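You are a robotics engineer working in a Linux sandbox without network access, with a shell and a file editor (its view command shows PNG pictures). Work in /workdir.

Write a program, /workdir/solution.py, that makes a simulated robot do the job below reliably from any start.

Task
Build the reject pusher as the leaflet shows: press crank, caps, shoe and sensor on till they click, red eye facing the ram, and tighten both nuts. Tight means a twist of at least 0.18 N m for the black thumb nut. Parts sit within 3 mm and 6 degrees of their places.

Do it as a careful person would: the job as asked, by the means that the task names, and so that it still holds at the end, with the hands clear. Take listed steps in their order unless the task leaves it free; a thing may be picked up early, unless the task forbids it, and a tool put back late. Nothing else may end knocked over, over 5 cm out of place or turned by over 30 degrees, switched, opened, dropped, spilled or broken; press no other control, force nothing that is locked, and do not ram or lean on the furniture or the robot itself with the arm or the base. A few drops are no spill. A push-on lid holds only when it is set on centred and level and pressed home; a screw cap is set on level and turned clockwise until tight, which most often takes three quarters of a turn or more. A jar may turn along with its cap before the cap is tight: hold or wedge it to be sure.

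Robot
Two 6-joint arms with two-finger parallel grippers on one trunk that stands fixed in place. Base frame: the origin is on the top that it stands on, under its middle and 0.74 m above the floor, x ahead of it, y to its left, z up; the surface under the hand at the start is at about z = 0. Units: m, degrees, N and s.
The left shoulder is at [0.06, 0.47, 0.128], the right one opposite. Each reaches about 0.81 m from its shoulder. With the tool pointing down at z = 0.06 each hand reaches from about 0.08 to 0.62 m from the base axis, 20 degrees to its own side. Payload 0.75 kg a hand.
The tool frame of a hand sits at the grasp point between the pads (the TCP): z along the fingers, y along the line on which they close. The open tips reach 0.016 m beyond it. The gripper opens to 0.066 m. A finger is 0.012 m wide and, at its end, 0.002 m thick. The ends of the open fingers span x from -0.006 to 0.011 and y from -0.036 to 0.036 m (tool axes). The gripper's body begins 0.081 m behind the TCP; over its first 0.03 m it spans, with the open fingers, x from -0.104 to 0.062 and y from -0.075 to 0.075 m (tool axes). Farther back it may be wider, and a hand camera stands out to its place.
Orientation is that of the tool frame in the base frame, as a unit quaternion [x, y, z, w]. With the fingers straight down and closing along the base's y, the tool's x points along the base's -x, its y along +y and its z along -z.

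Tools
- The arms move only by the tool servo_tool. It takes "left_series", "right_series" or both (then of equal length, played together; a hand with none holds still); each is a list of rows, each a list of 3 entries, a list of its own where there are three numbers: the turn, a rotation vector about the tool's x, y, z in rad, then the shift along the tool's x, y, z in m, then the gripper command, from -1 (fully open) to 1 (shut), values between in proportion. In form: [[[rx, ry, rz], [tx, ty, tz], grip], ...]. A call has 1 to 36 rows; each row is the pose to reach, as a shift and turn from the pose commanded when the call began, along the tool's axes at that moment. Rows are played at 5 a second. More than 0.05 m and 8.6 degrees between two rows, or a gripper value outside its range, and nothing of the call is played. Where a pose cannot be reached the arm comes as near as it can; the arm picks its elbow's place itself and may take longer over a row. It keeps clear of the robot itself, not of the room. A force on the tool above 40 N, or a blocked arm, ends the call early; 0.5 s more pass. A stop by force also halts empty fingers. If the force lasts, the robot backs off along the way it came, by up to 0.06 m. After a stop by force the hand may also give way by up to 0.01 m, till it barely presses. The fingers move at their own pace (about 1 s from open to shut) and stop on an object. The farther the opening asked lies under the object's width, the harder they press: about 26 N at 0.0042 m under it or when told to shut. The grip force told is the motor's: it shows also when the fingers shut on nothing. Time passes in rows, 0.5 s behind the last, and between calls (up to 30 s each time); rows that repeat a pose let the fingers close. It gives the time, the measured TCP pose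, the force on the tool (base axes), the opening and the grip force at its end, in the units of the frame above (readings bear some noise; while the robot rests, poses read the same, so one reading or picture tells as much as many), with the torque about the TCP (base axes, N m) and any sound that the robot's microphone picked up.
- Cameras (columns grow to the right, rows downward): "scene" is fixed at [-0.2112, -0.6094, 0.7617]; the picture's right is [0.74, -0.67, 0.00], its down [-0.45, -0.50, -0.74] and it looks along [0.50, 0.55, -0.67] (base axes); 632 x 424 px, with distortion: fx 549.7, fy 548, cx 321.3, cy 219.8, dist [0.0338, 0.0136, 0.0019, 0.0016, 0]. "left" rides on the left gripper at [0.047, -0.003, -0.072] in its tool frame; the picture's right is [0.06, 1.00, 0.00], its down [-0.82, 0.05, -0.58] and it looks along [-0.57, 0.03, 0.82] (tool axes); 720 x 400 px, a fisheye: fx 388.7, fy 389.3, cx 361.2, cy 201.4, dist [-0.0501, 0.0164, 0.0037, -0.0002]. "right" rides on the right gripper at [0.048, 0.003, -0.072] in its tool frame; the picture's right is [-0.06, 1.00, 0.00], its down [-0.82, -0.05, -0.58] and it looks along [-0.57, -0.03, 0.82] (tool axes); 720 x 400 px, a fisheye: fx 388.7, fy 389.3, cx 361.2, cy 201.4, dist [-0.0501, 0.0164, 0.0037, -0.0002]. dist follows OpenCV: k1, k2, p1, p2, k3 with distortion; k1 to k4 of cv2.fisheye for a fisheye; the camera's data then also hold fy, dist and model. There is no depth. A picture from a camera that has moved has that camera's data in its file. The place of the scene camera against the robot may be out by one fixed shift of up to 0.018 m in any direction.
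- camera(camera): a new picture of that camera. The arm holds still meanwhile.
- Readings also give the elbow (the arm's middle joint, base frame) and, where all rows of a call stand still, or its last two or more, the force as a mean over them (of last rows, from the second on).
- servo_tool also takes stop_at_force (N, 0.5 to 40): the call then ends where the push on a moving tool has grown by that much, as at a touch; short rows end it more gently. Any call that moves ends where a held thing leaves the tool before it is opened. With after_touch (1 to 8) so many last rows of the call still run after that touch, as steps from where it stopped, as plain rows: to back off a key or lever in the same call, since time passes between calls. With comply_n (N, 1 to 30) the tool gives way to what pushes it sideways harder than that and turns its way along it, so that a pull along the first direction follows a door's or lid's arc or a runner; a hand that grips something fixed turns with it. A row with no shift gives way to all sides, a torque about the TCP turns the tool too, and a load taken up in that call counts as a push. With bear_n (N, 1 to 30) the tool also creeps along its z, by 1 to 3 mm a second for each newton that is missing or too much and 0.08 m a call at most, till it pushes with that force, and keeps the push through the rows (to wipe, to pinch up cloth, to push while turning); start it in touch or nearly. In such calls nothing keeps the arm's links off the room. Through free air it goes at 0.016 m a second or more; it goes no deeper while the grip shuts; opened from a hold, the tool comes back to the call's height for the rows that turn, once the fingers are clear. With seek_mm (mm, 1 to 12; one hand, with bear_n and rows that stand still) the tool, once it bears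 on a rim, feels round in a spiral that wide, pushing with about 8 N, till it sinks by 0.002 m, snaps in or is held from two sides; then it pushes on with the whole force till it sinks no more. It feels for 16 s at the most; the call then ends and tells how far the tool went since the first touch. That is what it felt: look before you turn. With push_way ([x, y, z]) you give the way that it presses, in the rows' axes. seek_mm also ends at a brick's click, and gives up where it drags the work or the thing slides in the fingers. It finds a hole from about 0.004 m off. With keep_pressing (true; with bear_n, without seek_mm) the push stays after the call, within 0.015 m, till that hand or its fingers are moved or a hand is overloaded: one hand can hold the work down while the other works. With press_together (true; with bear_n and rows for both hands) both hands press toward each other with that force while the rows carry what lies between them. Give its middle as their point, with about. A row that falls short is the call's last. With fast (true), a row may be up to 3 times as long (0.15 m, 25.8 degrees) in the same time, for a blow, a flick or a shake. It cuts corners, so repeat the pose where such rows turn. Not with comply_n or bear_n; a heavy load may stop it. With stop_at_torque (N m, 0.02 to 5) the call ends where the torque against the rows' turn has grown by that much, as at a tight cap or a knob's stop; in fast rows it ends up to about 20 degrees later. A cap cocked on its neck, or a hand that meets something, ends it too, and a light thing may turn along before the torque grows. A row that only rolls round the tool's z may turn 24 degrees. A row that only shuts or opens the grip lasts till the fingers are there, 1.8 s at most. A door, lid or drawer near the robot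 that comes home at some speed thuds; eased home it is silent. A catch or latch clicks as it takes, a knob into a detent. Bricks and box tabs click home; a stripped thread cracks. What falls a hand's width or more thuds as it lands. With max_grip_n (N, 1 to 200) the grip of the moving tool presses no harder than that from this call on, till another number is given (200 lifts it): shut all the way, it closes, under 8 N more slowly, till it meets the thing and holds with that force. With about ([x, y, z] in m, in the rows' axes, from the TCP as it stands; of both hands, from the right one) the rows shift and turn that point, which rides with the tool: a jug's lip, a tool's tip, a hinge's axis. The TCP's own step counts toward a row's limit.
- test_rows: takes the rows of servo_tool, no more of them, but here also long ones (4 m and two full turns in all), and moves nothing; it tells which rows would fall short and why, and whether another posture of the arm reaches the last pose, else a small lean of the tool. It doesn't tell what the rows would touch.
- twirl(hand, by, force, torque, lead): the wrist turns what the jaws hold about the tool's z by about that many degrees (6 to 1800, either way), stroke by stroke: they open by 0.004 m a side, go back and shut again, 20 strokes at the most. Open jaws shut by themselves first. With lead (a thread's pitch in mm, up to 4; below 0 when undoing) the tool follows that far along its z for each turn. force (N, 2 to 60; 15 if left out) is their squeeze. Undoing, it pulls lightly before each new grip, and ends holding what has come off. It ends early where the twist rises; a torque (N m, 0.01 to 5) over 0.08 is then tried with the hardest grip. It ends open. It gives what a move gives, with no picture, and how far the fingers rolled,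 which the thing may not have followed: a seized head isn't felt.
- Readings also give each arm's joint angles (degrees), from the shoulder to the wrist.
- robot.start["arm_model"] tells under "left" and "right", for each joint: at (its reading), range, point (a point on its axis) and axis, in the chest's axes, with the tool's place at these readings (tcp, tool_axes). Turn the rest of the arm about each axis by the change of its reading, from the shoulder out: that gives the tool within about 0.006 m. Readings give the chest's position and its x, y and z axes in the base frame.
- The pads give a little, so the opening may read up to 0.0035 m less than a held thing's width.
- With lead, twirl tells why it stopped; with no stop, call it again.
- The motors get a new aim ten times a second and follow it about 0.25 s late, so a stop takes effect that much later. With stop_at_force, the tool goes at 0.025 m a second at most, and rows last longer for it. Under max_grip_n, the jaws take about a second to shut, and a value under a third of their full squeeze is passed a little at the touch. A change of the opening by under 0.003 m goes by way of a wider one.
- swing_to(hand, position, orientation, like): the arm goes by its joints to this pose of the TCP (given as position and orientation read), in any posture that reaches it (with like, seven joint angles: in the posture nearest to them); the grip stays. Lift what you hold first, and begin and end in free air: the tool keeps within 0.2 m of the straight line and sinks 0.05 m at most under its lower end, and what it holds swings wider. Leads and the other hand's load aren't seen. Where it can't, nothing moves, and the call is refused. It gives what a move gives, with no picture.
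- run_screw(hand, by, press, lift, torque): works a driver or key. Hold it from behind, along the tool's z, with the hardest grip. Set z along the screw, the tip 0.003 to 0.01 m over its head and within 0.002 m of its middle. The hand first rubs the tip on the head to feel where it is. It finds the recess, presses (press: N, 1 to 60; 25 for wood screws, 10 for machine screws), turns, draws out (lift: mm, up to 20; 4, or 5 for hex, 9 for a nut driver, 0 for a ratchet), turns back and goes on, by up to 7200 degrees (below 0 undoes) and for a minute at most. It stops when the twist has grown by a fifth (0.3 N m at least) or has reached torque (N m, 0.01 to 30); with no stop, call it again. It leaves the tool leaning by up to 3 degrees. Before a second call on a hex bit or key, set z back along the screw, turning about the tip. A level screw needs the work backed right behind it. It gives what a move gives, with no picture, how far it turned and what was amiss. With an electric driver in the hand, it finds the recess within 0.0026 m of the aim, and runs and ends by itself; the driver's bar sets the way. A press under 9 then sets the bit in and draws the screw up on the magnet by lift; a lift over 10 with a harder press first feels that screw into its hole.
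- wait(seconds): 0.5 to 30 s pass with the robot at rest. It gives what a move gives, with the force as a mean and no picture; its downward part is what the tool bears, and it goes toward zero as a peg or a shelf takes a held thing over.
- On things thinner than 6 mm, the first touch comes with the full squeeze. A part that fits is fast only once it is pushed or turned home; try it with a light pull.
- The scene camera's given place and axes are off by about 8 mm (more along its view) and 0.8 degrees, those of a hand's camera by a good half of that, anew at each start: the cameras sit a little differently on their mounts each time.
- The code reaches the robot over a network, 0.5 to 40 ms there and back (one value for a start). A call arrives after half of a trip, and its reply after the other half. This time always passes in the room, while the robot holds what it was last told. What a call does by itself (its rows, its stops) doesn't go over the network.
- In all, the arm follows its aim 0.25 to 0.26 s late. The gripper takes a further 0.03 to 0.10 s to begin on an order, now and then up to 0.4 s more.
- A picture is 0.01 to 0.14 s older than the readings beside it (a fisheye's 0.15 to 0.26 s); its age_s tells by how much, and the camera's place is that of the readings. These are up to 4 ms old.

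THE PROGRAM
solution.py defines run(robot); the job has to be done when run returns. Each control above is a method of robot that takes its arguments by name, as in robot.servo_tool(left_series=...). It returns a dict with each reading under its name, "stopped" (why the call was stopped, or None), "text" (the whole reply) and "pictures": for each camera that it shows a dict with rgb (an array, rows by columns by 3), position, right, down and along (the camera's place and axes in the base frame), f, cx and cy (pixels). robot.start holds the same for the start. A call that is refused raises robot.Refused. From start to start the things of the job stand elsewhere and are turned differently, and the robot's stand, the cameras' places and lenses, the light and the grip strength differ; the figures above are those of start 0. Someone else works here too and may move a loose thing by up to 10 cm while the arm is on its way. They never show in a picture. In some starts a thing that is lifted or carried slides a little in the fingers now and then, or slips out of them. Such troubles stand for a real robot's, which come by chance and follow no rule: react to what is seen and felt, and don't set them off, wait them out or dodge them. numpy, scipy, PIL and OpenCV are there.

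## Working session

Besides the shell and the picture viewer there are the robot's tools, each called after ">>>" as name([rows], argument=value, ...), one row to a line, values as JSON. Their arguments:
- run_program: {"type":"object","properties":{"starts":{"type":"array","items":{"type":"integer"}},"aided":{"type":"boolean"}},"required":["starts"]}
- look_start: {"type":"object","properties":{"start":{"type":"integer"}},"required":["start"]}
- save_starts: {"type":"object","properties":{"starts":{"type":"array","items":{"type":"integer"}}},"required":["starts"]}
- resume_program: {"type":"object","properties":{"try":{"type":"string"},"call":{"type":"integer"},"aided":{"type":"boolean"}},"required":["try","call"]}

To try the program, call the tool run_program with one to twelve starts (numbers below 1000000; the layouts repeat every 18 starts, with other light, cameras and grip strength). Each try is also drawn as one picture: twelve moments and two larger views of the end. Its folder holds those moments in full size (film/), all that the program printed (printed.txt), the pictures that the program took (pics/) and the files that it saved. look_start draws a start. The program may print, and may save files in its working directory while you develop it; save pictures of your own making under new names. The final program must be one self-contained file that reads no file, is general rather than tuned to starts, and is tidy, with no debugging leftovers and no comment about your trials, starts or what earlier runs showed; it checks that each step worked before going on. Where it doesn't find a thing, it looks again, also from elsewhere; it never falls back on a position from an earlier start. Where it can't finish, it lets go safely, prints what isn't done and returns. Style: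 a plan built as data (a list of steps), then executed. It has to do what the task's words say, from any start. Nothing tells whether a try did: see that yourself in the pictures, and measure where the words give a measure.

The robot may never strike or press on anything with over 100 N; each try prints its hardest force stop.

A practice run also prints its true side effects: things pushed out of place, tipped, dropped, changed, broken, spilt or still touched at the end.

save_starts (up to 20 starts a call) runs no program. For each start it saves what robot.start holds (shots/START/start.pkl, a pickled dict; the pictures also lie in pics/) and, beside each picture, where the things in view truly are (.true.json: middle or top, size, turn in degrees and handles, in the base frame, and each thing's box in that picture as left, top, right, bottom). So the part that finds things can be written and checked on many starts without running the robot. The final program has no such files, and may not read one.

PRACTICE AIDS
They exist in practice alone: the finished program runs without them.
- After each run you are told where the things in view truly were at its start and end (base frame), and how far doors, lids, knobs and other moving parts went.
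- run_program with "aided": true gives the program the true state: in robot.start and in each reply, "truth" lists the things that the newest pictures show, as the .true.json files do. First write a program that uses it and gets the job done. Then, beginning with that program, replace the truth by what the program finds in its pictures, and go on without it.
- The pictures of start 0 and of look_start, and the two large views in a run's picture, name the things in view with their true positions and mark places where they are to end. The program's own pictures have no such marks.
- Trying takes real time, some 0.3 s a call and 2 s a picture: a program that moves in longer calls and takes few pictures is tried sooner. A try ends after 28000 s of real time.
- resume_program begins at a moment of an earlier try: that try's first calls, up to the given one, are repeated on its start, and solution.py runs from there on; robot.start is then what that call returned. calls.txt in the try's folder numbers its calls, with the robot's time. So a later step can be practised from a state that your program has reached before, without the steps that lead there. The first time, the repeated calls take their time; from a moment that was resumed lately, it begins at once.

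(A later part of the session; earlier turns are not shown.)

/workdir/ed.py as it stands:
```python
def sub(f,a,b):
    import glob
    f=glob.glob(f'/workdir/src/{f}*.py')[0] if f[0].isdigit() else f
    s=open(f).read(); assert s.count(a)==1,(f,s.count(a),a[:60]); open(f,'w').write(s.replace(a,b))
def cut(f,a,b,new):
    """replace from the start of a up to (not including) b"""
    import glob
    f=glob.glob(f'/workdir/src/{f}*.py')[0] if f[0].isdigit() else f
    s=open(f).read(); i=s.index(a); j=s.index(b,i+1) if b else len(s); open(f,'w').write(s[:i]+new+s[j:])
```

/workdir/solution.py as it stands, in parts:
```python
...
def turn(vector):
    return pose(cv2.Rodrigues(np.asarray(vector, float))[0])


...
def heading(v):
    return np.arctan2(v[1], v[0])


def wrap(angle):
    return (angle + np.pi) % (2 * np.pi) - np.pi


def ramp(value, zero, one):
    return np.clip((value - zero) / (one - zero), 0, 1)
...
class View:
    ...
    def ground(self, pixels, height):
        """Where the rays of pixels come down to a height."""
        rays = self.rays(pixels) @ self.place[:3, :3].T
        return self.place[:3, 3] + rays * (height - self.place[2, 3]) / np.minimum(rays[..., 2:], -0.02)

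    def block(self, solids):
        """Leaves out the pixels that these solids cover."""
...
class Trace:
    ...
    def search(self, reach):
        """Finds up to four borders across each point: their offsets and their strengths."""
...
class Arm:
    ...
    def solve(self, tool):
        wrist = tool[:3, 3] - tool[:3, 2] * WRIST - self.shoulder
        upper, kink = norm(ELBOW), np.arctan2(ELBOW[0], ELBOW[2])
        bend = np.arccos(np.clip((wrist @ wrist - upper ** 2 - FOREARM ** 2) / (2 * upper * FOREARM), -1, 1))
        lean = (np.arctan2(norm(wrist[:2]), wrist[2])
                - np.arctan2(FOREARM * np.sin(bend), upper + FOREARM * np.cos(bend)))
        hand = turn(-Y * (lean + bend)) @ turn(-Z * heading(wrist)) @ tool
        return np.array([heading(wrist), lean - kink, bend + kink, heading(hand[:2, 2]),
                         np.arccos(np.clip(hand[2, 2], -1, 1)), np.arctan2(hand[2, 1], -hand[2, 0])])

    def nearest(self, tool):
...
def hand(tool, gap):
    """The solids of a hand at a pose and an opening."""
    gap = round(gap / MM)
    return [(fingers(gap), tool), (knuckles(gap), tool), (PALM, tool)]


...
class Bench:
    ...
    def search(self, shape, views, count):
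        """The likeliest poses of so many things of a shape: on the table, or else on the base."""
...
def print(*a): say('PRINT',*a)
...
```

```bash
cd /workdir && cat src/40_view.py src/45_find.py
```

```text
# ---------------------------------------------------------------- pictures

HUES = {'pink': 350, 'green': 88, 'blue': 217, 'purple': 266, 'wood': 38}


def likeness(rgb, paint):
    """How much the colours look like a paint; a step of 1 is a plain border."""
    red, green, blue = rgb[..., 0], rgb[..., 1], rgb[..., 2]
    top = np.maximum(np.maximum(red, green), blue) + 12
    if paint in HUES:
        a, b = (red - (green + blue) / 2) / top, (green - blue) * 0.866 / top
        c, s = float(np.cos(HUES[paint] * DEG)), float(np.sin(HUES[paint] * DEG))
        return np.clip((a * c + b * s - 1.3 * np.abs(b * c - a * s)) * 3, 0, 2)
    if paint == 'yellow':
        return np.clip((np.minimum(red, green) - blue - 0.7 * np.abs(0.9 * red - green)) / top * 4 - 0.8,
                       -0.8, 2)
    if paint == 'grey':
        return 3 * (np.minimum(np.minimum(red, green), blue) + 12) / top
    light = np.log(red + green + blue + 30) * 3
    return light if paint == 'white' else -light


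class View:
    """A picture with its lens, the camera's pose, and the pixels that the fingers block."""

    def __init__(self, picture, place, gains=1.0):
        self.rgb = cv2.GaussianBlur(picture['rgb'], (0, 0), 0.8)
        self.gains = np.float32(gains)
        self.size = np.array(self.rgb.shape[1::-1])
        self.focal = np.array([picture['f'], picture['fy']])
        self.centre = np.array([picture['cx'], picture['cy']])
        self.lens = picture['dist']
        self.place = place
        self.blocked = np.zeros(self.rgb.shape[:2], bool)

    def bend(self, angle):
        k, square = self.lens, angle * angle
        return angle * (1 + square * (k[0] + square * (k[1] + square * (k[2] + square * k[3]))))

    def pixels(self, points):
        """Where points of the camera's frame show."""
        off = np.hypot(points[..., 0], points[..., 1]) + 1e-12
        scale = self.bend(np.minimum(np.arctan2(off, points[..., 2]), 1.6)) / off
        return points[..., :2] * scale[..., None] * self.focal + self.centre

    def rays(self, pixels):
        """The directions of pixels in the camera's frame."""
        flat = (np.asarray(pixels, float) - self.centre) / self.focal
        bent = norm(flat, axis=-1, keepdims=True) + 1e-12
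        angles = np.linspace(0, 1.6, 400)
        angle = np.interp(bent, self.bend(angles), angles)
        return np.concatenate([flat / bent * np.sin(angle), np.cos(angle)], -1)

    def project(self, points):
        return self.pixels(carry(inverse(self.place), points))

    def ground(self, pixels, height):
        """Where the rays of pixels come down to a height."""
        rays = self.rays(pixels) @ self.place[:3, :3].T
        return self.place[:3, 3] + rays * (height - self.place[2, 3]) / np.minimum(rays[..., 2:], -0.02)

    def block(self, solids):
        """Leaves out the pixels that these solids cover."""
        coarse = np.dstack(np.meshgrid(*[np.arange(1.5, size, 4) for size in self.size]))
        ends = carry(self.place, self.rays(coarse.reshape(-1, 2)))
        covered = np.zeros(len(ends), bool)
        for shape, at in solids:
            covered |= shape.hides(carry(inverse(at), self.place[:3, 3]), carry(inverse(at), ends))
        covered = cv2.resize(covered.reshape(coarse.shape[:2]).astype(np.float32), self.size)
        self.blocked |= cv2.dilate(covered, np.ones((7, 7))) > 0.4

    def shows(self, pixels, margin=3):
        inside = np.all((pixels >= margin) & (pixels < self.size - 1 - margin), -1)
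        at = np.clip(np.rint(pixels).astype(int), 0, self.size - 1)
        return inside & ~self.blocked[at[..., 1], at[..., 0]]

    def colours(self, pixels):
        return sample(self.rgb, pixels) * self.gains


@lru_cache(maxsize=8)
def slopes(view, paint):
    """The way in which the likeness to a paint rises at each pixel; plain borders all count alike."""
    like = cv2.GaussianBlur(likeness(view.rgb * view.gains, paint), (0, 0), 1.0)
    slope = np.dstack(np.gradient(like)[::-1])
    slope *= ~view.blocked[..., None] / (norm(slope, axis=2, keepdims=True) + 0.12)
    return np.pad(cv2.GaussianBlur(slope, (0, 0), 1.2)[1:-1, 1:-1], ((1, 1), (1, 1), (0, 0)))


def sample(image, pixels):
    if not len(pixels):
        return np.zeros(pixels.shape[:2] + image.shape[2:], np.float32)
    return cv2.remap(image, pixels.astype(np.float32), None, cv2.INTER_LINEAR,
                     borderMode=cv2.BORDER_REPLICATE)


# ---------------------------------------------------------------- fitting models to pictures

class Trace:
    """The edge points of a shape at a pose that one view should show."""

    def __init__(self, shape, at, view, others=()):
        self.view, self.lens_from_world = view, inverse(view.place)
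        seen_as = self.lens_from_world @ at
        eye = inverse(seen_as)[:3, 3]
        toward = unit(eye - shape.points)
        first, second = np.sum(toward * shape.first, 1), np.sum(toward * shape.second, 1)
        outline = (first > 0) != (second > 0)
        crease = ~shape.rounded & (np.minimum(first, second) > 0.12)
        chosen = np.flatnonzero((outline | crease) & (shape.paints != 'mirror'))
        chosen = chosen[~shape.hides(eye, shape.points[chosen])]
        self.whole = len(chosen)
        chosen = chosen[view.shows(view.pixels(carry(seen_as, shape.points[chosen])))]
        for other, other_at in others:
            into = inverse(other_at) @ at
            chosen = chosen[~other.hides(carry(into, eye), carry(into, shape.points[chosen]))]
        self.chosen, self.paints = chosen, shape.paints[chosen]
        self.outline, self.rims = outline[chosen], shape.rims[chosen]
        self.glancing = (~shape.rounded & (np.maximum(first, second) < 0.33))[chosen]  # such faces lose their colour
        corner = shape.first[chosen] + shape.second[chosen]
        grazed = unit(np.cross(toward[chosen], shape.ways[chosen]))
        grazed = np.where(self.outline[:, None], grazed * np.sign(np.sum(grazed * corner, 1))[:, None], unit(corner))
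        self.points = shape.points[chosen] + shape.bevels[chosen, None] * (grazed - corner)
        self.pixels = view.pixels(carry(seen_as, self.points))

        def image_of(ways):
            return view.pixels(carry(seen_as, self.points + 0.1 * MM * ways[chosen])) - self.pixels

        self.along = unit(image_of(shape.ways))
        self.out = self.along[:, ::-1] * [1, -1]
        inward = self.outline & (np.sum(self.out * image_of(shape.first + shape.second), 1) < 0)
        self.out[inward] *= -1

    def search(self, reach):
        """Finds up to four borders across each point: their offsets and their strengths."""
        steps = np.arange(-reach - 3, reach + 4)
        line = self.pixels[:, None] + steps[:, None] * self.out[:, None]
        colours = sum(self.view.colours(line + side * self.along[:, None]) for side in (-1.5, 0, 1.5)) / 3
        slope = norm(colours[:, 2:] - colours[:, :-2], axis=2)
        before, here, after = slope[:, 1:-3], slope[:, 2:-2], slope[:, 3:-1]
        strength = here ** 2 / (here ** 2 + (7 + 0.04 * colours[:, 3:-3].mean(2)) ** 2)
        for paint in set(self.paints) - {'steel'}:
            rows = self.paints == paint
            like = likeness(colours[rows], paint)
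            inner, outer = (like[:, :-6] + like[:, 1:-5]) / 2, (like[:, 6:] + like[:, 5:-1]) / 2
            if paint in HUES or paint == 'yellow':
                border = np.maximum(ramp(inner - outer, 0.05, 0.4) * ramp(inner, 0.1, 0.4),
                                    0.5 * self.glancing[rows, None])
                fold = ramp(np.minimum(inner, outer), 0.15, 0.5)
            else:
                border = np.maximum(ramp(inner - outer, 0, 0.3), 0.25)
                fold = ramp(np.abs(inner - outer), 4, 1.5)
            darker = ramp((colours[rows, 1:-5] - colours[rows, 5:-1]).sum(2), 0, 20)
            strength[rows] *= np.where(self.rims[rows, None], darker,
                                       np.where(self.outline[rows, None], border, 0.7 * fold))
        strength *= (here >= before) & (here > after)
        exact = steps[3:-3] + np.clip((before - after) / np.minimum(2 * (before + after - 2 * here), -1e-6), -.5, .5)
        best = np.argsort(-strength, 1)[:, :4]
        self.offsets = np.take_along_axis(exact, best, 1)
        self.strengths = np.take_along_axis(strength, best, 1)
        return self

    def compare(self, at, swell, width):
        """For another pose, with the outline swollen by so many pixels: each point's miss, weight and Jacobian."""
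        seen_as = self.lens_from_world @ at
        probes = carry(seen_as, self.points[:, None] + np.vstack([np.zeros(3), np.eye(3) * 1e-5]))
        across = np.sum((self.view.pixels(probes) - self.pixels[:, None]) * self.out[:, None], 2)
        pull = (across[:, 1:] - across[:, :1]) / 1e-5
        misses = self.offsets - across[:, :1] - swell * self.outline[:, None]
        weights = self.strengths / (1 + (misses / width) ** 2) ** 2
        rows, best = np.arange(len(pull)), weights.argmax(1)
        return misses[rows, best], weights[rows, best], np.c_[np.cross(self.points, pull), pull]


@dataclass
class Fit:
    at: np.ndarray
    score: float = 0.0      # how well the edges in view were met, 0 to 1
    share: float = 0.0      # the share of the edges that was in view
    count: int = 0
    firmness: np.ndarray = field(default_factory=lambda: np.zeros((6, 6)))

    def __lt__(self, other):
        return self.score < other.score


def leeway(angle, length, at=pose()):
    """The firmness of a belief in a pose that may be out by these degrees and mm.

    Each is one value, or three along the outer frame's axes.
    """
    axes = block_diag(at[:3, :3], at[:3, :3])
    return axes.T / np.r_[np.ones(3) * angle * DEG, np.ones(3) * length * MM] ** 2 @ axes


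def fit(shape, start, views, firmness, reach=8, others=(), belief=None):
    """The pose near start at which the shape's edges meet those of the views best.

    All views but the last may be shifted a little, as the arm's readings are not exact,
    and an outline that blur has swollen all round is not taken for a nearer one.
    """
    at, belief = start, start if belief is None else belief
    nudges, swell = np.zeros((len(views), 3)), 0.0
    holds = np.repeat([1 / (0.4 * MM) ** 2] * (len(views) - 1) + [1 / (0.001 * MM) ** 2], 3)
    for span in [reach] + [r for r in (12, 6) if r < reach * 0.8] + [3]:
        traces = [Trace(shape, at @ shift(nudge), view, others).search(span) for view, nudge in zip(views, nudges)]
        count = sum(len(trace.points) for trace in traces)
        if count < 8:
            return Fit(start)
        for width in np.geomspace(span * 0.7, max(1.2, span * 0.2), 4):
            miss, weight, rate = zip(*[t.compare(at @ shift(n), swell, width) for t, n in zip(traces, nudges)])
            miss, weight = np.concatenate(miss), np.concatenate(weight)
            rate = np.c_[np.vstack(rate), block_diag(*[rows[:, 3:] for rows in rate]),
                         np.concatenate([trace.outline for trace in traces])]
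            pulled = rate.T * weight / max(1, width * 0.6) ** 2
            step = np.linalg.solve(
                pulled @ rate + block_diag(firmness, np.diag(holds), 2),
                pulled @ miss + np.r_[firmness @ untwist(inverse(at) @ belief), -holds * nudges.ravel(), -2 * swell])
            at, nudges, swell = at @ twist(step[:6]), nudges + step[6:-1].reshape(-1, 3), swell + step[-1]
    worth = np.concatenate([np.where(trace.outline | trace.rims, 1, 0.4) for trace in traces])
    return Fit(at, float(np.minimum(weight, worth).sum() / worth.sum()),
               count / sum(trace.whole for trace in traces), count, (pulled @ rate)[:6, :6])


def slide(shape, guess, view, span, others=()):
    """Slides the outline of a guessed pose over the picture. Gives how well it sits at best, and where."""
    trace = Trace(shape, guess, view, others)
    usable = np.flatnonzero(trace.outline & (trace.paints != 'steel'))
    usable = usable[::len(usable) // 120 + 1]
    if len(usable) < 6:
        return 0.0, guess
    steps = np.arange(-span, span + 1, 2 if span < 20 else 3)
    moves = np.dstack(np.meshgrid(steps, steps)).reshape(-1, 2)
    total = np.zeros(len(moves))
    for paint in set(trace.paints[usable]):
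        rows = usable[trace.paints[usable] == paint]
        met = sample(slopes(view, paint), trace.pixels[rows] + moves[:, None])
        total += np.sum(np.maximum(-np.einsum('mpk,pk->mp', met, trace.out[rows]), 0) ** 2, 1)
    middle, eye = trace.pixels[usable].mean(0), view.place[:3, 3]
    rays = view.rays([middle, middle + moves[total.argmax()]]) @ view.place[:3, :3].T
    distance = np.median(norm(carry(guess, trace.points) - eye, axis=1))
    return (total.max() / (len(usable) + 20),
            shift((rays[1] - rays[0]) * distance / 2) @ turned(guess, swing(*rays) / 2, eye))


def hunt(shape, guesses, view, span, firmness, others=(), belief=None):
    """The best fit that begins within span pixels of one of the guessed poses."""
    found = sorted((slide(shape, guess, view, span, others) for guess in guesses), key=lambda item: -item[0])
    return max(fit(shape, at, [view], firmness, 8, others, belief) for _, at in found[:3])


def refit(shape, at, view, firmness, span, others=(), if_moved=None, guesses=()):
    """Mends a trusted pose, unless the picture shows plainly that the thing has moved."""
    near = fit(shape, at, [view], firmness, 8, others)
    moved = hunt(shape, [at, *guesses], view, span, firmness if if_moved is None else if_moved, others, at)
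    return moved if moved.score > near.score + 0.05 + 4 / (moved.count + 1) else near


def marked(shape, at, views):
    """How surely the shape's marks show where this pose puts them, 0 to 1; a half if none is in view."""
    total, weight = 0.15, 0.3
    for view, mark in product(views, shape.marks):
        face = shift(mark.centre) @ turn(swing(Z, mark.normal))
        facing = unit(view.place[:3, 3] - carry(at, face[:3, 3] * MM)) @ at[:3, :3] @ mark.normal
        circles = carry(face, [ring(circle(0, 0, radius, 12), 0) for radius in mark.radii]) + [[0 * Z], [mark.beside]]
        pixels = view.project(carry(at, circles * MM))
        if facing > 0.3 and view.shows(pixels).all():
            inner, outer = np.log(np.median(view.colours(pixels), 1) + 10)
            unlike = ramp(norm(inner - outer), 0.2, 0.5)
            total, weight = total + facing * (1 - unlike if mark.alike else unlike), weight + facing
    return total / weight


# ---------------------------------------------------------------- finding things on the table

TABLE = np.array([[-0.07, -0.56], [0.62, 0.58]])
PROPPED = [unit(Z + 0.2 * side) for side in (X, Y, -X, -Y)]  # what points up in a part that lies half on a board


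def spots(shape, views, count, slop=3 * MM, area=TABLE, floor=4 * MM):
    """The upright poses at which the views together show the shape's upper outline best."""
    prism = shape.prisms[0]
    cell = max(2.5 * MM, slop / 3)
    grid = np.dstack(np.meshgrid(*[np.arange(*span, cell) for span in area.T], indexing='ij'))
    grid = np.dstack([grid, np.full(grid.shape[:2], floor + min(prism.high - 2, 18) * MM)]).astype(np.float32)
    ways = circle(0, 0, 1, 12).astype(np.float32)
    met, seen = np.zeros((*grid.shape[:2], len(ways)), np.float32), np.full(grid.shape[:2], 0.5, np.float32)
    spread = cv2.getStructuringElement(cv2.MORPH_ELLIPSE, (2 * round(slop / cell) + 1,) * 2)
    for view in views:
        pixels = view.project(grid)
        shown = view.shows(pixels) * ramp(norm(grid - view.place[:3, 3], axis=2), 0.7, 0.45).astype(np.float32)
        slope = np.dstack(np.gradient(likeness(view.colours(pixels), prism.paint)))
        slope /= norm(slope, axis=2, keepdims=True) + 0.1
        met += cv2.dilate(np.maximum(-slope @ ways.T - 0.15, 0) * shown[..., None], spread)
        seen += shown
    met = cv2.GaussianBlur(met / seen[..., None], (0, 0), slop / cell / 2)
    met = np.tanh((met - 0.5 * met.mean(2, keepdims=True)) / 0.2)
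    rim = np.flatnonzero((shape.owners == 0) & (np.abs(shape.ways[:, 2]) < 0.5) & ~shape.rims)
    rim = rim[::len(rim) // 48 + 1]
    pad = int(shape.radius / cell) + 2
    rows, columns = seen.shape
    met = np.pad(met.transpose(2, 0, 1), ((0, 0), (pad, pad), (pad, pad)))
    best, yaws, found = np.full(seen.shape, -np.inf), np.zeros(seen.shape), []
    for yaw in np.linspace(0, 2 * np.pi, int(np.clip(shape.radius / MM * 1.2, 16, 90)), endpoint=False):
        cells = np.rint(carry(turn(Z * yaw), shape.points[rim])[:, :2] / cell).astype(int) + pad
        facings = (carry(turn(Z * yaw), shape.first[rim])[:, :2] @ ways.T).argmax(1)
        score = sum(met[way, row:row + rows, column:column + columns] for (row, column), way in zip(cells, facings))
        best, yaws = np.maximum(best, score), np.where(score > best, yaw, yaws)
    for _ in range(count):
        peak = np.unravel_index(best.argmax(), best.shape)
        found.append(shift([*grid[peak][:2], floor]) @ turn(Z * yaws[peak]))
        best[norm(grid - grid[peak], axis=2) < shape.radius + 4 * MM] = -np.inf
    return found


def on_table(at):
    return shift(at[:3, 3] * [1, 1, 0]) @ turn(Z * heading(at[:3, 0]))


def share_shown(shape, at, view):
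    return view.shows(view.project(carry(at, shape.points[::10]))).mean()


def best_views(shape, at, views):
    """The three views that show the most of a large thing from the nearest."""
    return sorted(views, key=lambda view: norm(view.place[:3, 3] - at[:3, 3]) - share_shown(shape, at, view))[:3]


def sight_base(shape, at, view):
    """The base in a view whose own place may be out by some centimetres."""
    guesses = [shift(Z * height * MM) @ turned(at, Z * angle * DEG)
               for angle, height in product(range(-10, 11, 5), (-12, 0, 12))]
    return hunt(shape, guesses, view, 60, leeway(5, 20))


def find_base(shape, views):
    best = Fit(None, 0.35)
    for spot, angle in product(spots(BASE, views, 3, 15 * MM), (0, np.pi)):
        at = turned(spot, Z * angle)
        for view in best_views(BASE, at, views):
            found = sight_base(shape, at, view)
            if found.share > 0.5 and found.score > best.score:
                best = found
    if best.at is None:
        raise Lost('the base was not found')
    return on_table(best.at)


def find_boards(views):
    """The poses of the two boards, which lie flat on the table."""
    found, flat = [], leeway([0.02, 0.02, 8], [8, 8, 0.5])
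    for spot in spots(BOARD, views, 3, floor=0):
        guesses = [spot @ twist([0, 0, 2 * yaw * DEG, 4 * x * MM, 4 * y * MM, 0])
                   for yaw, x, y in product((-1, 0, 1), repeat=3)]
        near = best_views(BOARD, spot, views)
        found.append(max(fit(BOARD, at, near, flat, 6) for at in guesses))
    return [board.at for board in sorted(found)[-2:] if board.score > 0.15]


def crossings(first, second, pixels, other_pixels):
    """Where the rays of matched pixels of two views meet, for those that do."""
    a, b = first.rays(pixels) @ first.place[:3, :3].T, second.rays(other_pixels) @ second.place[:3, :3].T
    apart, across = second.place[:3, 3] - first.place[:3, 3], np.cross(a, b)
    depth = np.sum(np.cross(apart, b) * across, 1) / (np.sum(across ** 2, 1) + 1e-12)
    meet = (np.abs(unit(across) @ apart) < 2 * MM) & (norm(across, axis=1) > 0.12)
    return (first.place[:3, 3] + a * depth[:, None])[meet]


def find_leaflet(views):
    """The leaning leaflet as a solid, from points of its print that several views share."""
    sift, features, points = cv2.SIFT_create(contrastThreshold=0.015, sigma=1.2), [], [np.zeros((0, 3))]
    for view in views:
        if view.place[0, 2] > 0:
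            keys, looks = sift.detectAndCompute(view.rgb, (~view.blocked).astype(np.uint8))
            if len(keys) > 10:
                features.append((view, np.array([key.pt for key in keys]), looks))
    for (first, pixels, looks), (second, other_pixels, other_looks) in combinations(features, 2):
        pairs = np.array([(a.queryIdx, a.trainIdx) for a, b in cv2.BFMatcher().knnMatch(looks, other_looks, k=2)
                          if a.distance < 0.75 * b.distance], int).reshape(-1, 2)
        points.append(crossings(first, second, pixels[pairs[:, 0]], other_pixels[pairs[:, 1]]))
    points = np.vstack(points)
    points = points[(points[:, 2] > 0.02) & (points[:, 0] > 0.3) & (norm(points, axis=1) < 0.8)]
    high = points[:, 2] > 0.07
    if high.sum() < 20:
        raise Lost('the leaflet was not found')
    faces = []
    for yaw in np.arange(-45, 46) * DEG:
        ahead, aside, height = carry(turn(-Z * yaw), points).T
        foot = ahead - height * np.tan(27 * DEG)
        middle = np.median(foot[high])
        faces.append((aside[np.abs(foot - middle) < 4 * MM], middle, yaw))
    aside, ahead, yaw = max(faces, key=lambda face: len(face[0]))
    right, left = np.sort(aside)[[1, -2]]
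    unseen = max(0.4 - (left - right), 0)
    return leaflet(436 + unseen / MM), turn(Z * yaw) @ shift([ahead, (left + right) / 2, 0])


def triangulate(shape, guess, views, span, others):
    """Shifts a guessed pose to where its outline sits best in all views. Gives how well, and the pose."""
    middle = carry(guess, shape.middle)
    scores, poses = zip(*[slide(shape, guess, view, span, others) for view in views])
    moves = np.array([carry(at, shape.middle) - middle for at in poses])
    rays = unit(middle + moves - [view.place[:3, 3] for view in views])
    across = np.eye(3) - rays[:, :, None] * rays[:, None]
    move = np.linalg.solve(np.einsum('v,vij->ij', scores, across) + 0.002 * np.eye(3),
                           np.einsum('v,vij,vj->i', scores, across, moves))
    misses = norm(np.einsum('vij,vj->vi', across, moves - move), axis=1)
    return np.mean(scores / (1 + (misses / (6 * MM)) ** 2)), shift(move) @ guess


def level(at, about):
    """The pose with its most upright axis set truly upright."""
    axis = at[:3, np.abs(at[2, :3]).argmax()]
    return turned(at, swing(axis * np.sign(axis[2]), Z), about)


def identify(shape, foot, views, span, others=(), yaw=0.0, rests=None):
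    """How the shape lies near a point, as the three nearest views of that point show it."""
    views = [view for view in views if view.shows(view.project(foot + ring(circle(0, 0, 0.004, 4), 0.006))).all()]
    views = sorted(views, key=lambda view: -norm(view.place[:3, 3] - foot))[-3:]
    others = [(other, at) for other, at in others if other.gap(carry(inverse(at), [foot])) < shape.radius + 0.07]
    if not views:
        return Fit(shift(foot))

    def rated(result):
        upright = ramp(result.at[2, 2], 0.8, 0.95)
        sunk = ramp(carry(result.at, shape.points)[:, 2].min(), -6 * MM, -14 * MM)
        core = carry(result.at, 0.6 * shape.points[::20] + 0.4 * shape.middle)
        inside = ramp(sum(np.mean(other.gap(carry(inverse(at), core)) < 0) for other, at in others), 0.05, 0.4)
        result.score *= ((0.7 + 0.6 * marked(shape, result.at, views)) * (0.9 + 0.1 * upright)
                         * (1 - 0.5 * max(sunk, inside)))
        return result

    def fitted(at):
        return fit(shape, at, views, leeway(8, 8), 8, others)

    found = []
    for up in rests or [*shape.rests, *PROPPED]:
        tries = [triangulate(shape, shape.laid(up, yaw + angle, foot), views, span, others)
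                 for angle in np.arange(0, 360, 15 if shape.radius < 0.045 else 10) * DEG]
        found += sorted(rated(Fit(at, score)) for score, at in tries)[-3:]
    best = max(rated(fitted(guess.at)) for guess in found)
    if not rests and len(shape.prisms[0].outline) > 12:  # a round body says little about its turn
        best = rated(max(fitted(best.at @ turn(Z * angle * DEG)) for angle in ALL_ROUND))
    flat = level(best.at, carry(best.at, shape.middle))
    flat = rated(fit(shape, flat, views, leeway([0.02, 0.02, 8], 8, flat), 6, others))
    return flat if flat.score > best.score - 0.02 else best
```

```bash
cd /workdir && cat src/*.py > solution.py && cat > tidy.py <<'E'
import ast,re,collections,sys
src=open('/workdir/solution.py').read(); tree=ast.parse(src); L=src.split('\n')
print('lines',len(L),'long',[i+1 for i,l in enumerate(L) if len(l)>120],'trailing',[i+1 for i,l in enumerate(L) if l!=l.rstrip()])
loads=collections.Counter(n.id for n in ast.walk(tree) if isinstance(n,ast.Name) and isinstance(n.ctx,ast.Load))
attrs=collections.Counter(n.attr for n in ast.walk(tree) if isinstance(n,ast.Attribute) and isinstance(n.ctx,ast.Load))
kws=collections.Counter(n.arg for n in ast.walk(tree) if isinstance(n,ast.keyword))
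top=[]
for n in tree.body:
    if isinstance(n,(ast.FunctionDef,ast.ClassDef)): top.append(n.name)
    elif isinstance(n,ast.Assign): top+=[m.id for t in n.targets for m in ast.walk(t) if isinstance(m,ast.Name)]
    elif isinstance(n,(ast.Import,ast.ImportFrom)): top+=[a.asname or a.name for a in n.names]
print('unused top',[t for t in top if not loads[t] and t!='run'],'dupes',[t for t,c in collections.Counter(top).items() if c>1])
for c in tree.body:
    if isinstance(c,ast.ClassDef):
        names=[m.name for m in c.body if isinstance(m,ast.FunctionDef) and not m.name.startswith('__')]+[m.target.id for m in c.body if isinstance(m,ast.AnnAssign)]
        names+=[n.attr for n in ast.walk(c) if isinstance(n,ast.Attribute) and isinstance(n.ctx,ast.Store)]
        u=[n for n in set(names) if not attrs[n]]
        if u: print('unused in',c.name,u)
for f in ast.walk(tree):
    if isinstance(f,ast.FunctionDef):
        ld={n.id for n in ast.walk(f) if isinstance(n,ast.Name) and isinstance(n.ctx,ast.Load)}
        st={n.id for n in ast.walk(f) if isinstance(n,ast.Name) and isinstance(n.ctx,ast.Store)}|{a.arg for a in f.args.args}
        u=[n for n in st-ld if not n.startswith('_') and n!='self']
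        if u: print('unused local',f.name,u)
        sh=[n for n in st if n in top]
        if sh: print('shadows',f.name,sh)
import builtins
allst={n.id for n in ast.walk(tree) if isinstance(n,ast.Name) and isinstance(n.ctx,ast.Store)}|{a.arg for a in ast.walk(tree) if isinstance(a,ast.arg)}|set(top)|set(dir(builtins))|{f.name for f in ast.walk(tree) if isinstance(f,(ast.FunctionDef,ast.ExceptHandler))}
print('undefined',[n for n in loads if n not in allst])
print('suspicious',[(i+1,l.strip()[:80]) for i,l in enumerate(L) if re.search(r'truth|open\(|pickle|TODO|debug|trial|start \d|run \d|imwrite|print\(',l)])
E
python3 tidy.py; md5sum solution.py
```

```text
lines 1935 long [] trailing []
unused top ['wrap'] dupes []
unused in View ['ground']
unused in Trace ['chosen']
shadows way_to_seat ['seat']
shadows way_to_spot ['spots']
shadows solve ['hand']
shadows free_spots ['spots']
undefined []
suspicious [(1906, "print(f'{name}: {setback}')"), (1925, "print(f'standing clear: {setback}')"), (1934, "print('Not done:', ', '.join(name for _, name in steps))")]
131c6999a743b0313e40bcc2f6237626  solution.py
```

```bash
cd /workdir && python3 - <<'E'
from ed import *
sub('10','''def wrap(angle):
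    return (angle + np.pi) % (2 * np.pi) - np.pi


''','')
cut('40','    def ground(self','    def block(self','')
sub('40','''        self.chosen, self.paints = chosen, shape.paints[chosen]
        self.outline, self.rims = outline[chosen], shape.rims[chosen]
''','''        self.paints, self.outline, self.rims = shape.paints[chosen], outline[chosen], shape.rims[chosen]
''')
sub('50','''        hand = turn(-Y * (lean + bend)) @ turn(-Z * heading(wrist)) @ tool
        return np.array([heading(wrist), lean - kink, bend + kink, heading(hand[:2, 2]),
                         np.arccos(np.clip(hand[2, 2], -1, 1)), np.arctan2(hand[2, 1], -hand[2, 0])])
''','''        rest = turn(-Y * (lean + bend)) @ turn(-Z * heading(wrist)) @ tool
        return np.array([heading(wrist), lean - kink, bend + kink, heading(rest[:2, 2]),
                         np.arccos(np.clip(rest[2, 2], -1, 1)), np.arctan2(rest[2, 1], -rest[2, 0])])
''')
E
sed -i -E 's/\bseat\(/on_base(/' src/35_parts.py; sed -i -E 's/\bspots\(/sightings(/' src/45_find.py src/70_bench.py; grep -n "on_base(\|sightings(" src/*.py | cut -c1-130
grep -ln "wrap(\|\.ground(\|\.chosen\|[^_]spots(" *.py | tr '\n' ' '; cat src/*.py > solution.py; python3 tidy.py; python3 -c "import solution"
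```

```text
src/35_parts.py:56:def on_base(x, y, z, yaw=0.0):
src/35_parts.py:62:    Part('sensor', SENSOR, on_base(-19.9, 41.15, 18), 8.2 * MM,
src/35_parts.py:67:    Part('crank', CRANK, on_base(-75, 0, 36), 11.2 * MM,
src/35_parts.py:70:    Part('ram', RAM, on_base(57.95, 0, 28), 20.5 * MM,
src/35_parts.py:74:    Part('bridge', BRIDGE, on_base(62.45, 0, 48.5), 18.1 * MM,
src/35_parts.py:78:    *[Part(name, NUT, on_base(62.45, y, 58.4), 8.2 * MM,
src/35_parts.py:82:    Part('link', LINK, on_base(-36.03, 9, 48, -13), 16 * MM,
src/35_parts.py:85:    *[Part(name, CAP, on_base(x, y, 56.5), 7.5 * MM,
src/35_parts.py:88:    Part('shoe', SHOE, on_base(119.05, 0, 48), 16 * MM,
src/45_find.py:7:def sightings(shape, views, count, slop=3 * MM, area=TABLE, floor=4 * MM):
src/45_find.py:65:    for spot, angle in product(sightings(BASE, views, 3, 15 * MM), (0, np.pi)):
src/45_find.py:79:    for spot in sightings(BOARD, views, 3, floor=0):
src/70_bench.py:102:            places = sightings(shape, views, 16 if area is TABLE else 4, area=area, floor=floor)
dev.py exp2.py rank.py rel.py solution.py lines 1925 long [] trailing []
unused top [] dupes []
undefined []
suspicious [(1896, "print(f'{name}: {setback}')"), (1915, "print(f'standing clear: {setback}')"), (1924, "print('Not done:', ', '.join(name for _, name in steps))")]
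```

>>> run_program(starts=[72,74,75,76,78,79,80,81,82], aided=false)

```text
start 72: the program ran to its end; ended at 1416 s after 928 calls; force stops 0; side effects: none; picture: runs/032_start72/film.png
truly, at the start (base frame, m): pusher base with its motor middle [0.269, 0.033, 0.034], turned -88.0 degrees; green ram middle [0.109, 0.065, 0.018], turned 118.0 degrees; purple link middle [0.304, 0.274, 0.019], turned -90.0 degrees; white bridge middle [0.117, -0.091, 0.005], turned -14.0 degrees; pink crank disc middle [0.116, 0.207, 0.014], turned -122.0 degrees; yellow pin cap middle [0.163, -0.266, 0.007], turned -100.0 degrees; yellow pin cap middle [0.182, -0.311, 0.015], turned -156.0 degrees; black thumb nut middle [0.44, -0.316, 0.008], turned 43.0 degrees; black thumb nut middle [0.333, -0.421, 0.008], turned -17.0 degrees; pink pusher shoe middle [0.355, -0.284, 0.017], turned 80.0 degrees; blue sensor middle [0.461, 0.298, 0.016], turned 47.0 degrees; right parts board of the reject pusher middle [0.263, -0.246, 0.004], turned -90.0 degrees; leaflet middle [0.528, -0.041, 0.133], turned -82.0 degrees; left parts board of the reject pusher middle [0.264, 0.322, 0.008], turned -90.0 degrees
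truly, at the end (base frame, m): pusher base with its motor middle [0.268, 0.032, 0.034], turned -88.0 degrees; green ram middle [0.269, -0.026, 0.046], turned -89.0 degrees; purple link middle [0.276, 0.069, 0.052], turned -102.0 degrees; white bridge middle [0.269, -0.03, 0.053], turned -89.0 degrees; pink crank disc middle [0.265, 0.107, 0.05], turned -88.0 degrees; yellow pin cap middle [0.283, 0.107, 0.063], turned 177.0 degrees; yellow pin cap middle [0.268, 0.029, 0.063], turned 69.0 degrees; black thumb nut middle [0.3, -0.029, 0.066], turned 116.0 degrees; black thumb nut middle [0.238, -0.031, 0.066], turned -7.0 degrees; pink pusher shoe middle [0.271, -0.087, 0.058], turned -88.0 degrees; blue sensor middle [0.308, 0.053, 0.034], turned -89.0 degrees; left parts board of the reject pusher middle [0.264, 0.322, 0.008], turned -90.0 degrees; right parts board of the reject pusher middle [0.263, -0.246, 0.004], turned -90.0 degrees; leaflet middle [0.528, -0.041, 0.133], turned -82.0 degrees
crank: stopped in row 8 (left hand): the held thing left the tool; the commanded pose is now the measured one

start 74: the program ran to its end; ended at 1307 s after 1166 calls; force stops 0; side effects: none; picture: runs/032_start74/film.png
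truly, at the start (base frame, m): pusher base with its motor middle [0.255, 0.02, 0.034], turned -87.0 degrees; green ram middle [0.389, 0.311, 0.018], turned -82.0 degrees; purple link middle [0.303, 0.266, 0.019], turned -90.0 degrees; white bridge middle [0.335, -0.419, 0.005], turned -104.0 degrees; pink crank disc middle [0.283, 0.493, 0.014], turned 100.0 degrees; yellow pin cap middle [0.15, -0.085, 0.007], turned -80.0 degrees; yellow pin cap middle [0.035, -0.248, 0.007], turned 33.0 degrees; black thumb nut middle [0.232, -0.409, 0.008], turned 28.0 degrees; black thumb nut middle [0.357, -0.093, 0.008], turned 80.0 degrees; pink pusher shoe middle [0.216, -0.286, 0.018], turned 27.0 degrees; blue sensor middle [0.257, 0.249, 0.024], turned 55.0 degrees; leaflet middle [0.517, 0.013, 0.133], turned -91.0 degrees; left parts board of the reject pusher middle [0.263, 0.314, 0.008], turned -90.0 degrees; right parts board of the reject pusher middle [0.263, -0.246, 0.004], turned -90.0 degrees
truly, at the end (base frame, m): pusher base with its motor middle [0.254, 0.02, 0.034], turned -88.0 degrees; green ram middle [0.257, -0.038, 0.046], turned -88.0 degrees; purple link middle [0.262, 0.056, 0.052], turned -100.0 degrees; white bridge middle [0.257, -0.042, 0.053], turned -87.0 degrees; pink crank disc middle [0.251, 0.095, 0.05], turned -88.0 degrees; yellow pin cap middle [0.269, 0.095, 0.063], turned 16.0 degrees; yellow pin cap middle [0.254, 0.017, 0.063], turned 18.0 degrees; black thumb nut middle [0.226, -0.044, 0.066], turned 62.0 degrees; black thumb nut middle [0.288, -0.041, 0.066], turned 92.0 degrees; pink pusher shoe middle [0.259, -0.099, 0.058], turned -88.0 degrees; blue sensor middle [0.294, 0.041, 0.034], turned -88.0 degrees; left parts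 board of the reject pusher middle [0.263, 0.314, 0.008], turned -90.0 degrees; right parts board of the reject pusher middle [0.263, -0.246, 0.004], turned -90.0 degrees; leaflet middle [0.517, 0.013, 0.133], turned -91.0 degrees

start 75: the program ran to its end; ended at 1322 s after 1643 calls; force stops 0; side effects: none; picture: runs/032_start75/film.png
truly, at the start (base frame, m): pusher base with its motor middle [0.213, -0.016, 0.034], turned -90.0 degrees; green ram middle [0.085, 0.203, 0.024], turned -169.0 degrees; purple link middle [0.235, 0.222, 0.019], turned -98.0 degrees; white bridge middle [0.413, -0.346, 0.005], turned -142.0 degrees; pink crank disc middle [0.176, 0.333, 0.022], turned -86.0 degrees; yellow pin cap middle [0.074, -0.316, 0.007], turned 95.0 degrees; yellow pin cap middle [0.163, -0.343, 0.015], turned 83.0 degrees; black thumb nut middle [0.307, -0.188, 0.011], turned 156.0 degrees; black thumb nut middle [0.08, -0.269, 0.008], turned 114.0 degrees; pink pusher shoe middle [0.219, -0.21, 0.018], turned 50.0 degrees; blue sensor middle [0.199, 0.205, 0.024], turned -107.0 degrees; leaflet middle [0.479, 0.066, 0.133], turned -78.0 degrees; left parts board of the reject pusher middle [0.202, 0.275, 0.008], turned -98.0 degrees; right parts board of the reject pusher middle [0.223, -0.301, 0.004], turned -90.0 degrees
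truly, at the end (base frame, m): pusher base with its motor middle [0.212, -0.016, 0.034], turned -90.0 degrees; green ram middle [0.212, -0.073, 0.046], turned -90.0 degrees; purple link middle [0.222, 0.02, 0.052], turned -103.0 degrees; white bridge middle [0.212, -0.077, 0.053], turned -90.0 degrees; pink crank disc middle [0.213, 0.059, 0.05], turned -90.0 degrees; yellow pin cap middle [0.231, 0.059, 0.063], turned -119.0 degrees; yellow pin cap middle [0.213, -0.018, 0.063], turned 84.0 degrees; black thumb nut middle [0.243, -0.078, 0.066], turned 92.0 degrees; black thumb nut middle [0.181, -0.078, 0.066], turned 50.0 degrees; pink pusher shoe middle [0.212, -0.134, 0.058], turned -90.0 degrees; blue sensor middle [0.254, 0.004, 0.034], turned -90.0 degrees; right parts board of the reject pusher middle [0.222, -0.301, 0.004], turned -90.0 degrees; left parts board of the reject pusher middle [0.202, 0.275, 0.008], turned -98.0 degrees; leaflet middle [0.479, 0.066, 0.133], turned -78.0 degrees

start 76: the program ran to its end; ended at 1462 s after 1079 calls; force stops 0; side effects: none; picture: runs/032_start76/film.png
truly, at the start (base frame, m): pusher base with its motor middle [0.232, -0.021, 0.034], turned -94.0 degrees; green ram middle [0.372, 0.266, 0.018], turned -43.0 degrees; purple link middle [0.253, 0.216, 0.019], turned -90.0 degrees; white bridge middle [0.149, -0.229, 0.013], turned -152.0 degrees; pink crank disc middle [0.257, 0.434, 0.014], turned -107.0 degrees; yellow pin cap middle [0.286, -0.459, 0.007], turned -33.0 degrees; yellow pin cap middle [0.024, -0.216, 0.007], turned 120.0 degrees; black thumb nut middle [0.106, -0.001, 0.008], turned -118.0 degrees; black thumb nut middle [0.387, -0.389, 0.008], turned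 -100.0 degrees; pink pusher shoe middle [-0.006, -0.149, 0.01], turned -178.0 degrees; blue sensor middle [0.196, 0.293, 0.024], turned 94.0 degrees; leaflet middle [0.474, -0.087, 0.133], turned -108.0 degrees; left parts board of the reject pusher middle [0.213, 0.264, 0.008], turned -90.0 degrees; right parts board of the reject pusher middle [0.207, -0.288, 0.004], turned -89.0 degrees
truly, at the end (base frame, m): pusher base with its motor middle [0.232, -0.021, 0.034], turned -94.0 degrees; green ram middle [0.228, -0.078, 0.046], turned -94.0 degrees; purple link middle [0.243, 0.015, 0.052], turned -107.0 degrees; white bridge middle [0.229, -0.082, 0.053], turned 86.0 degrees; pink crank disc middle [0.237, 0.054, 0.05], turned -91.0 degrees; yellow pin cap middle [0.232, -0.023, 0.063], turned 40.0 degrees; yellow pin cap middle [0.255, 0.054, 0.063], turned -113.0 degrees; black thumb nut middle [0.259, -0.084, 0.066], turned -137.0 degrees; black thumb nut middle [0.197, -0.08, 0.066], turned -99.0 degrees; pink pusher shoe middle [0.225, -0.139, 0.058], turned -94.0 degrees; blue sensor middle [0.275, -0.003, 0.034], turned -94.0 degrees; right parts board of the reject pusher middle [0.207, -0.288, 0.004], turned -89.0 degrees; left parts board of the reject pusher middle [0.213, 0.264, 0.008], turned -90.0 degrees; leaflet middle [0.474, -0.087, 0.133], turned -108.0 degrees
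first nut: it is not where it was seen

start 78: the program ran to its end; ended at 2140 s after 1557 calls; force stops 0; side effects: none; picture: runs/032_start78/film.png
truly, at the start (base frame, m): pusher base with its motor middle [0.303, 0.038, 0.034], turned -90.0 degrees; green ram middle [0.375, 0.401, 0.023], turned -119.0 degrees; purple link middle [0.303, 0.266, 0.019], turned -90.0 degrees; white bridge middle [0.294, -0.205, 0.013], turned -8.0 degrees; pink crank disc middle [0.264, 0.465, 0.014], turned -116.0 degrees; yellow pin cap middle [0.326, -0.329, 0.015], turned 179.0 degrees; yellow pin cap middle [0.22, -0.401, 0.007], turned -20.0 degrees; black thumb nut middle [0.259, -0.34, 0.016], turned -149.0 degrees; black thumb nut middle [0.17, -0.011, 0.008], turned 53.0 degrees; pink pusher shoe middle [0.393, -0.236, 0.01], turned 144.0 degrees; blue sensor middle [0.378, 0.223, 0.01], turned -12.0 degrees; left parts board of the reject pusher middle [0.263, 0.314, 0.008], turned -90.0 degrees; leaflet middle [0.55, 0.038, 0.133], turned -80.0 degrees; right parts board of the reject pusher middle [0.249, -0.239, 0.004], turned -82.0 degrees
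truly, at the end (base frame, m): pusher base with its motor middle [0.3, 0.039, 0.034], turned -92.0 degrees; green ram middle [0.298, -0.019, 0.046], turned -92.0 degrees; purple link middle [0.311, 0.074, 0.052], turned -105.0 degrees; white bridge middle [0.299, -0.023, 0.053], turned -91.0 degrees; pink crank disc middle [0.302, 0.113, 0.05], turned -92.0 degrees; yellow pin cap middle [0.32, 0.113, 0.063], turned -70.0 degrees; yellow pin cap middle [0.127, -0.419, 0.007], turned 5.0 degrees; black thumb nut middle [0.267, -0.023, 0.066], turned -160.0 degrees; black thumb nut middle [0.329, -0.024, 0.066], turned 46.0 degrees; pink pusher shoe middle [0.393, -0.236, 0.01], turned 144.0 degrees; blue sensor middle [0.342, 0.057, 0.034], turned -92.0 degrees; left parts board of the reject pusher middle [0.263, 0.314, 0.008], turned -90.0 degrees; right parts board of the reject pusher middle [0.249, -0.24, 0.004], turned -82.0 degrees; leaflet middle [0.55, 0.038, 0.133], turned -80.0 degrees
ram cap: it has moved
ram cap: it is not where it was seen
ram cap: no hand can get at it
ram cap: no hand can get at it
ram cap: it is not where it was seen
ram cap: no hand can get at it
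Not done: ram cap, shoe

start 79: the program ran to its end; ended at 1290 s after 911 calls; force stops 0; side effects: none; picture: runs/032_start79/film.png
truly, at the start (base frame, m): pusher base with its motor middle [0.212, -0.011, 0.034], turned -90.0 degrees; green ram middle [0.114, 0.194, 0.025], turned 6.0 degrees; purple link middle [0.244, 0.227, 0.019], turned -78.0 degrees; white bridge middle [0.245, -0.286, 0.013], turned -98.0 degrees; pink crank disc middle [0.131, 0.28, 0.022], turned 93.0 degrees; yellow pin cap middle [0.33, -0.299, 0.007], turned 92.0 degrees; yellow pin cap middle [0.284, -0.386, 0.015], turned -92.0 degrees; black thumb nut middle [0.321, -0.146, 0.008], turned -25.0 degrees; black thumb nut middle [0.136, -0.238, 0.016], turned -38.0 degrees; pink pusher shoe middle [0.087, -0.121, 0.01], turned 33.0 degrees; blue sensor middle [0.378, 0.285, 0.016], turned -51.0 degrees; leaflet middle [0.466, -0.094, 0.133], turned -93.0 degrees; left parts board of the reject pusher middle [0.195, 0.266, 0.008], turned -78.0 degrees; right parts board of the reject pusher middle [0.208, -0.288, 0.004], turned -87.0 degrees
truly, at the end (base frame, m): pusher base with its motor middle [0.211, -0.012, 0.034], turned -90.0 degrees; green ram middle [0.211, -0.07, 0.046], turned -90.0 degrees; purple link middle [0.22, 0.024, 0.052], turned -103.0 degrees; white bridge middle [0.21, -0.074, 0.053], turned -90.0 degrees; pink crank disc middle [0.212, 0.063, 0.05], turned -90.0 degrees; yellow pin cap middle [0.23, 0.063, 0.063], turned -89.0 degrees; yellow pin cap middle [0.211, -0.015, 0.063], turned -30.0 degrees; black thumb nut middle [0.242, -0.074, 0.066], turned -9.0 degrees; black thumb nut middle [0.18, -0.074, 0.066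], turned -83.0 degrees; pink pusher shoe middle [0.211, -0.131, 0.058], turned -90.0 degrees; blue sensor middle [0.253, 0.008, 0.034], turned -90.0 degrees; right parts board of the reject pusher middle [0.208, -0.288, 0.004], turned -87.0 degrees; left parts board of the reject pusher middle [0.195, 0.266, 0.008], turned -78.0 degrees; leaflet middle [0.466, -0.094, 0.133], turned -93.0 degrees

start 80: the program ran to its end; ended at 1760 s after 882 calls; force stops 0; side effects: none; picture: runs/032_start80/film.png
truly, at the start (base frame, m): pusher base with its motor middle [0.263, -0.016, 0.034], turned -90.0 degrees; green ram middle [0.161, 0.203, 0.018], turned -90.0 degrees; purple link middle [0.303, 0.216, 0.019], turned -90.0 degrees; white bridge middle [0.415, -0.321, 0.005], turned -36.0 degrees; pink crank disc middle [0.356, 0.39, 0.019], turned -169.0 degrees; yellow pin cap middle [0.277, -0.316, 0.015], turned -59.0 degrees; yellow pin cap middle [0.179, -0.256, 0.015], turned 156.0 degrees; black thumb nut middle [0.359, -0.158, 0.008], turned -72.0 degrees; black thumb nut middle [0.227, -0.196, 0.016], turned 133.0 degrees; pink pusher shoe middle [0.231, -0.264, 0.018], turned 89.0 degrees; blue sensor middle [0.21, 0.285, 0.024], turned -166.0 degrees; leaflet middle [0.517, -0.012, 0.133], turned -91.0 degrees; left parts board of the reject pusher middle [0.263, 0.264, 0.008], turned -90.0 degrees; right parts board of the reject pusher middle [0.263, -0.296, 0.004], turned -90.0 degrees
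truly, at the end (base frame, m): pusher base with its motor middle [0.262, -0.017, 0.034], turned -90.0 degrees; green ram middle [0.262, -0.075, 0.046], turned -90.0 degrees; purple link middle [0.271, 0.019, 0.052], turned -104.0 degrees; white bridge middle [0.262, -0.079, 0.053], turned 90.0 degrees; pink crank disc middle [0.263, 0.058, 0.05], turned -90.0 degrees; yellow pin cap middle [0.262, -0.02, 0.063], turned -23.0 degrees; yellow pin cap middle [0.281, 0.058, 0.063], turned 71.0 degrees; black thumb nut middle [0.293, -0.079, 0.066], turned -27.0 degrees; black thumb nut middle [0.231, -0.079, 0.066], turned 98.0 degrees; pink pusher shoe middle [0.261, -0.136, 0.058], turned -91.0 degrees; blue sensor middle [0.304, 0.003, 0.034], turned -90.0 degrees; right parts board of the reject pusher middle [0.263, -0.296, 0.004], turned -90.0 degrees; left parts board of the reject pusher middle [0.263, 0.264, 0.008], turned -90.0 degrees; leaflet middle [0.517, -0.012, 0.133], turned -91.0 degrees
crank: it has moved
crank: it is not where it was seen
ram: stopped in row 1 (left hand): the held thing left the tool; the commanded pose is now the measured one

start 81: the program ran to its end; ended at 1538 s after 880 calls; force stops 0; side effects: none; picture: runs/032_start81/film.png
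truly, at the start (base frame, m): pusher base with its motor middle [0.236, 0.034, 0.034], turned 34.0 degrees; green ram middle [0.133, 0.302, 0.023], turned 160.0 degrees; purple link middle [0.303, 0.266, 0.019], turned -90.0 degrees; white bridge middle [0.171, -0.338, 0.012], turned 2.0 degrees; pink crank disc middle [0.436, 0.299, 0.014], turned -84.0 degrees; yellow pin cap middle [0.252, -0.348, 0.009], turned 171.0 degrees; yellow pin cap middle [0.298, -0.387, 0.007], turned -128.0 degrees; black thumb nut middle [0.437, -0.305, 0.008], turned -49.0 degrees; black thumb nut middle [0.224, -0.412, 0.008], turned 8.0 degrees; pink pusher shoe middle [0.141, -0.208, 0.014], turned 141.0 degrees; blue sensor middle [0.179, 0.392, 0.024], turned -113.0 degrees; right parts board of the reject pusher middle [0.25, -0.231, 0.004], turned -96.0 degrees; leaflet middle [0.54, -0.044, 0.133], turned -79.0 degrees; left parts board of the reject pusher middle [0.263, 0.314, 0.008], turned -90.0 degrees
truly, at the end (base frame, m): pusher base with its motor middle [0.236, 0.034, 0.034], turned 34.0 degrees; green ram middle [0.284, 0.067, 0.046], turned 34.0 degrees; purple link middle [0.303, 0.266, 0.019], turned -90.0 degrees; white bridge middle [0.095, -0.388, 0.005], turned 9.0 degrees; pink crank disc middle [0.173, -0.007, 0.05], turned 34.0 degrees; yellow pin cap middle [0.252, -0.348, 0.009], turned 171.0 degrees; yellow pin cap middle [0.298, -0.387, 0.007], turned -128.0 degrees; black thumb nut middle [0.437, -0.305, 0.008], turned -49.0 degrees; black thumb nut middle [0.224, -0.412, 0.008], turned 8.0 degrees; pink pusher shoe middle [0.141, -0.208, 0.014], turned 141.0 degrees; blue sensor middle [0.196, 0.057, 0.034], turned 34.0 degrees; left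 parts board of the reject pusher middle [0.263, 0.314, 0.008], turned -90.0 degrees; right parts board of the reject pusher middle [0.25, -0.231, 0.004], turned -96.0 degrees; leaflet middle [0.54, -0.044, 0.133], turned -79.0 degrees
bridge: it is not where it was seen
bridge: no hand can get at it
bridge: no hand can get at it
bridge: it is not where it was seen
bridge: no hand can get at it
bridge: it is not where it was seen
Not done: bridge, first nut, second nut, link, crank cap, ram cap, shoe

start 82: the program ran to its end; ended at 1244 s after 1125 calls; force stops 0; side effects: none; picture: runs/032_start82/film.png
truly, at the start (base frame, m): pusher base with its motor middle [0.28, 0.031, 0.034], turned -98.0 degrees; green ram middle [0.229, 0.323, 0.026], turned 51.0 degrees; purple link middle [0.303, 0.266, 0.019], turned -90.0 degrees; white bridge middle [0.045, -0.184, 0.005], turned 145.0 degrees; pink crank disc middle [0.436, 0.371, 0.014], turned -28.0 degrees; yellow pin cap middle [0.097, -0.295, 0.007], turned -41.0 degrees; yellow pin cap middle [0.36, -0.188, 0.007], turned 162.0 degrees; black thumb nut middle [0.216, -0.328, 0.016], turned -13.0 degrees; black thumb nut middle [0.306, -0.333, 0.016], turned -58.0 degrees; pink pusher shoe middle [0.133, -0.141, 0.01], turned 161.0 degrees; blue sensor middle [0.083, 0.244, 0.016], turned -62.0 degrees; leaflet middle [0.522, 0.053, 0.133], turned -97.0 degrees; left parts board of the reject pusher middle [0.263, 0.314, 0.008], turned -90.0 degrees; right parts board of the reject pusher middle [0.263, -0.246, 0.004], turned -90.0 degrees
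truly, at the end (base frame, m): pusher base with its motor middle [0.28, 0.03, 0.034], turned -99.0 degrees; green ram middle [0.271, -0.027, 0.046], turned -99.0 degrees; purple link middle [0.294, 0.064, 0.052], turned -111.0 degrees; white bridge middle [0.27, -0.032, 0.053], turned 82.0 degrees; pink crank disc middle [0.291, 0.104, 0.05], turned -99.0 degrees; yellow pin cap middle [0.28, 0.028, 0.063], turned -153.0 degrees; yellow pin cap middle [0.309, 0.101, 0.063], turned -162.0 degrees; black thumb nut middle [0.24, -0.027, 0.066], turned -35.0 degrees; black thumb nut middle [0.301, -0.036, 0.066], turned -1.0 degrees; pink pusher shoe middle [0.262, -0.087, 0.058], turned -99.0 degrees; blue sensor middle [0.323, 0.043, 0.034], turned -98.0 degrees; left parts board of the reject pusher middle [0.263, 0.314, 0.008], turned -90.0 degrees; right parts board of the reject pusher middle [0.263, -0.246, 0.004], turned -90.0 degrees; leaflet middle [0.522, 0.053, 0.133], turned -97.0 degrees
crank cap: it has moved
```

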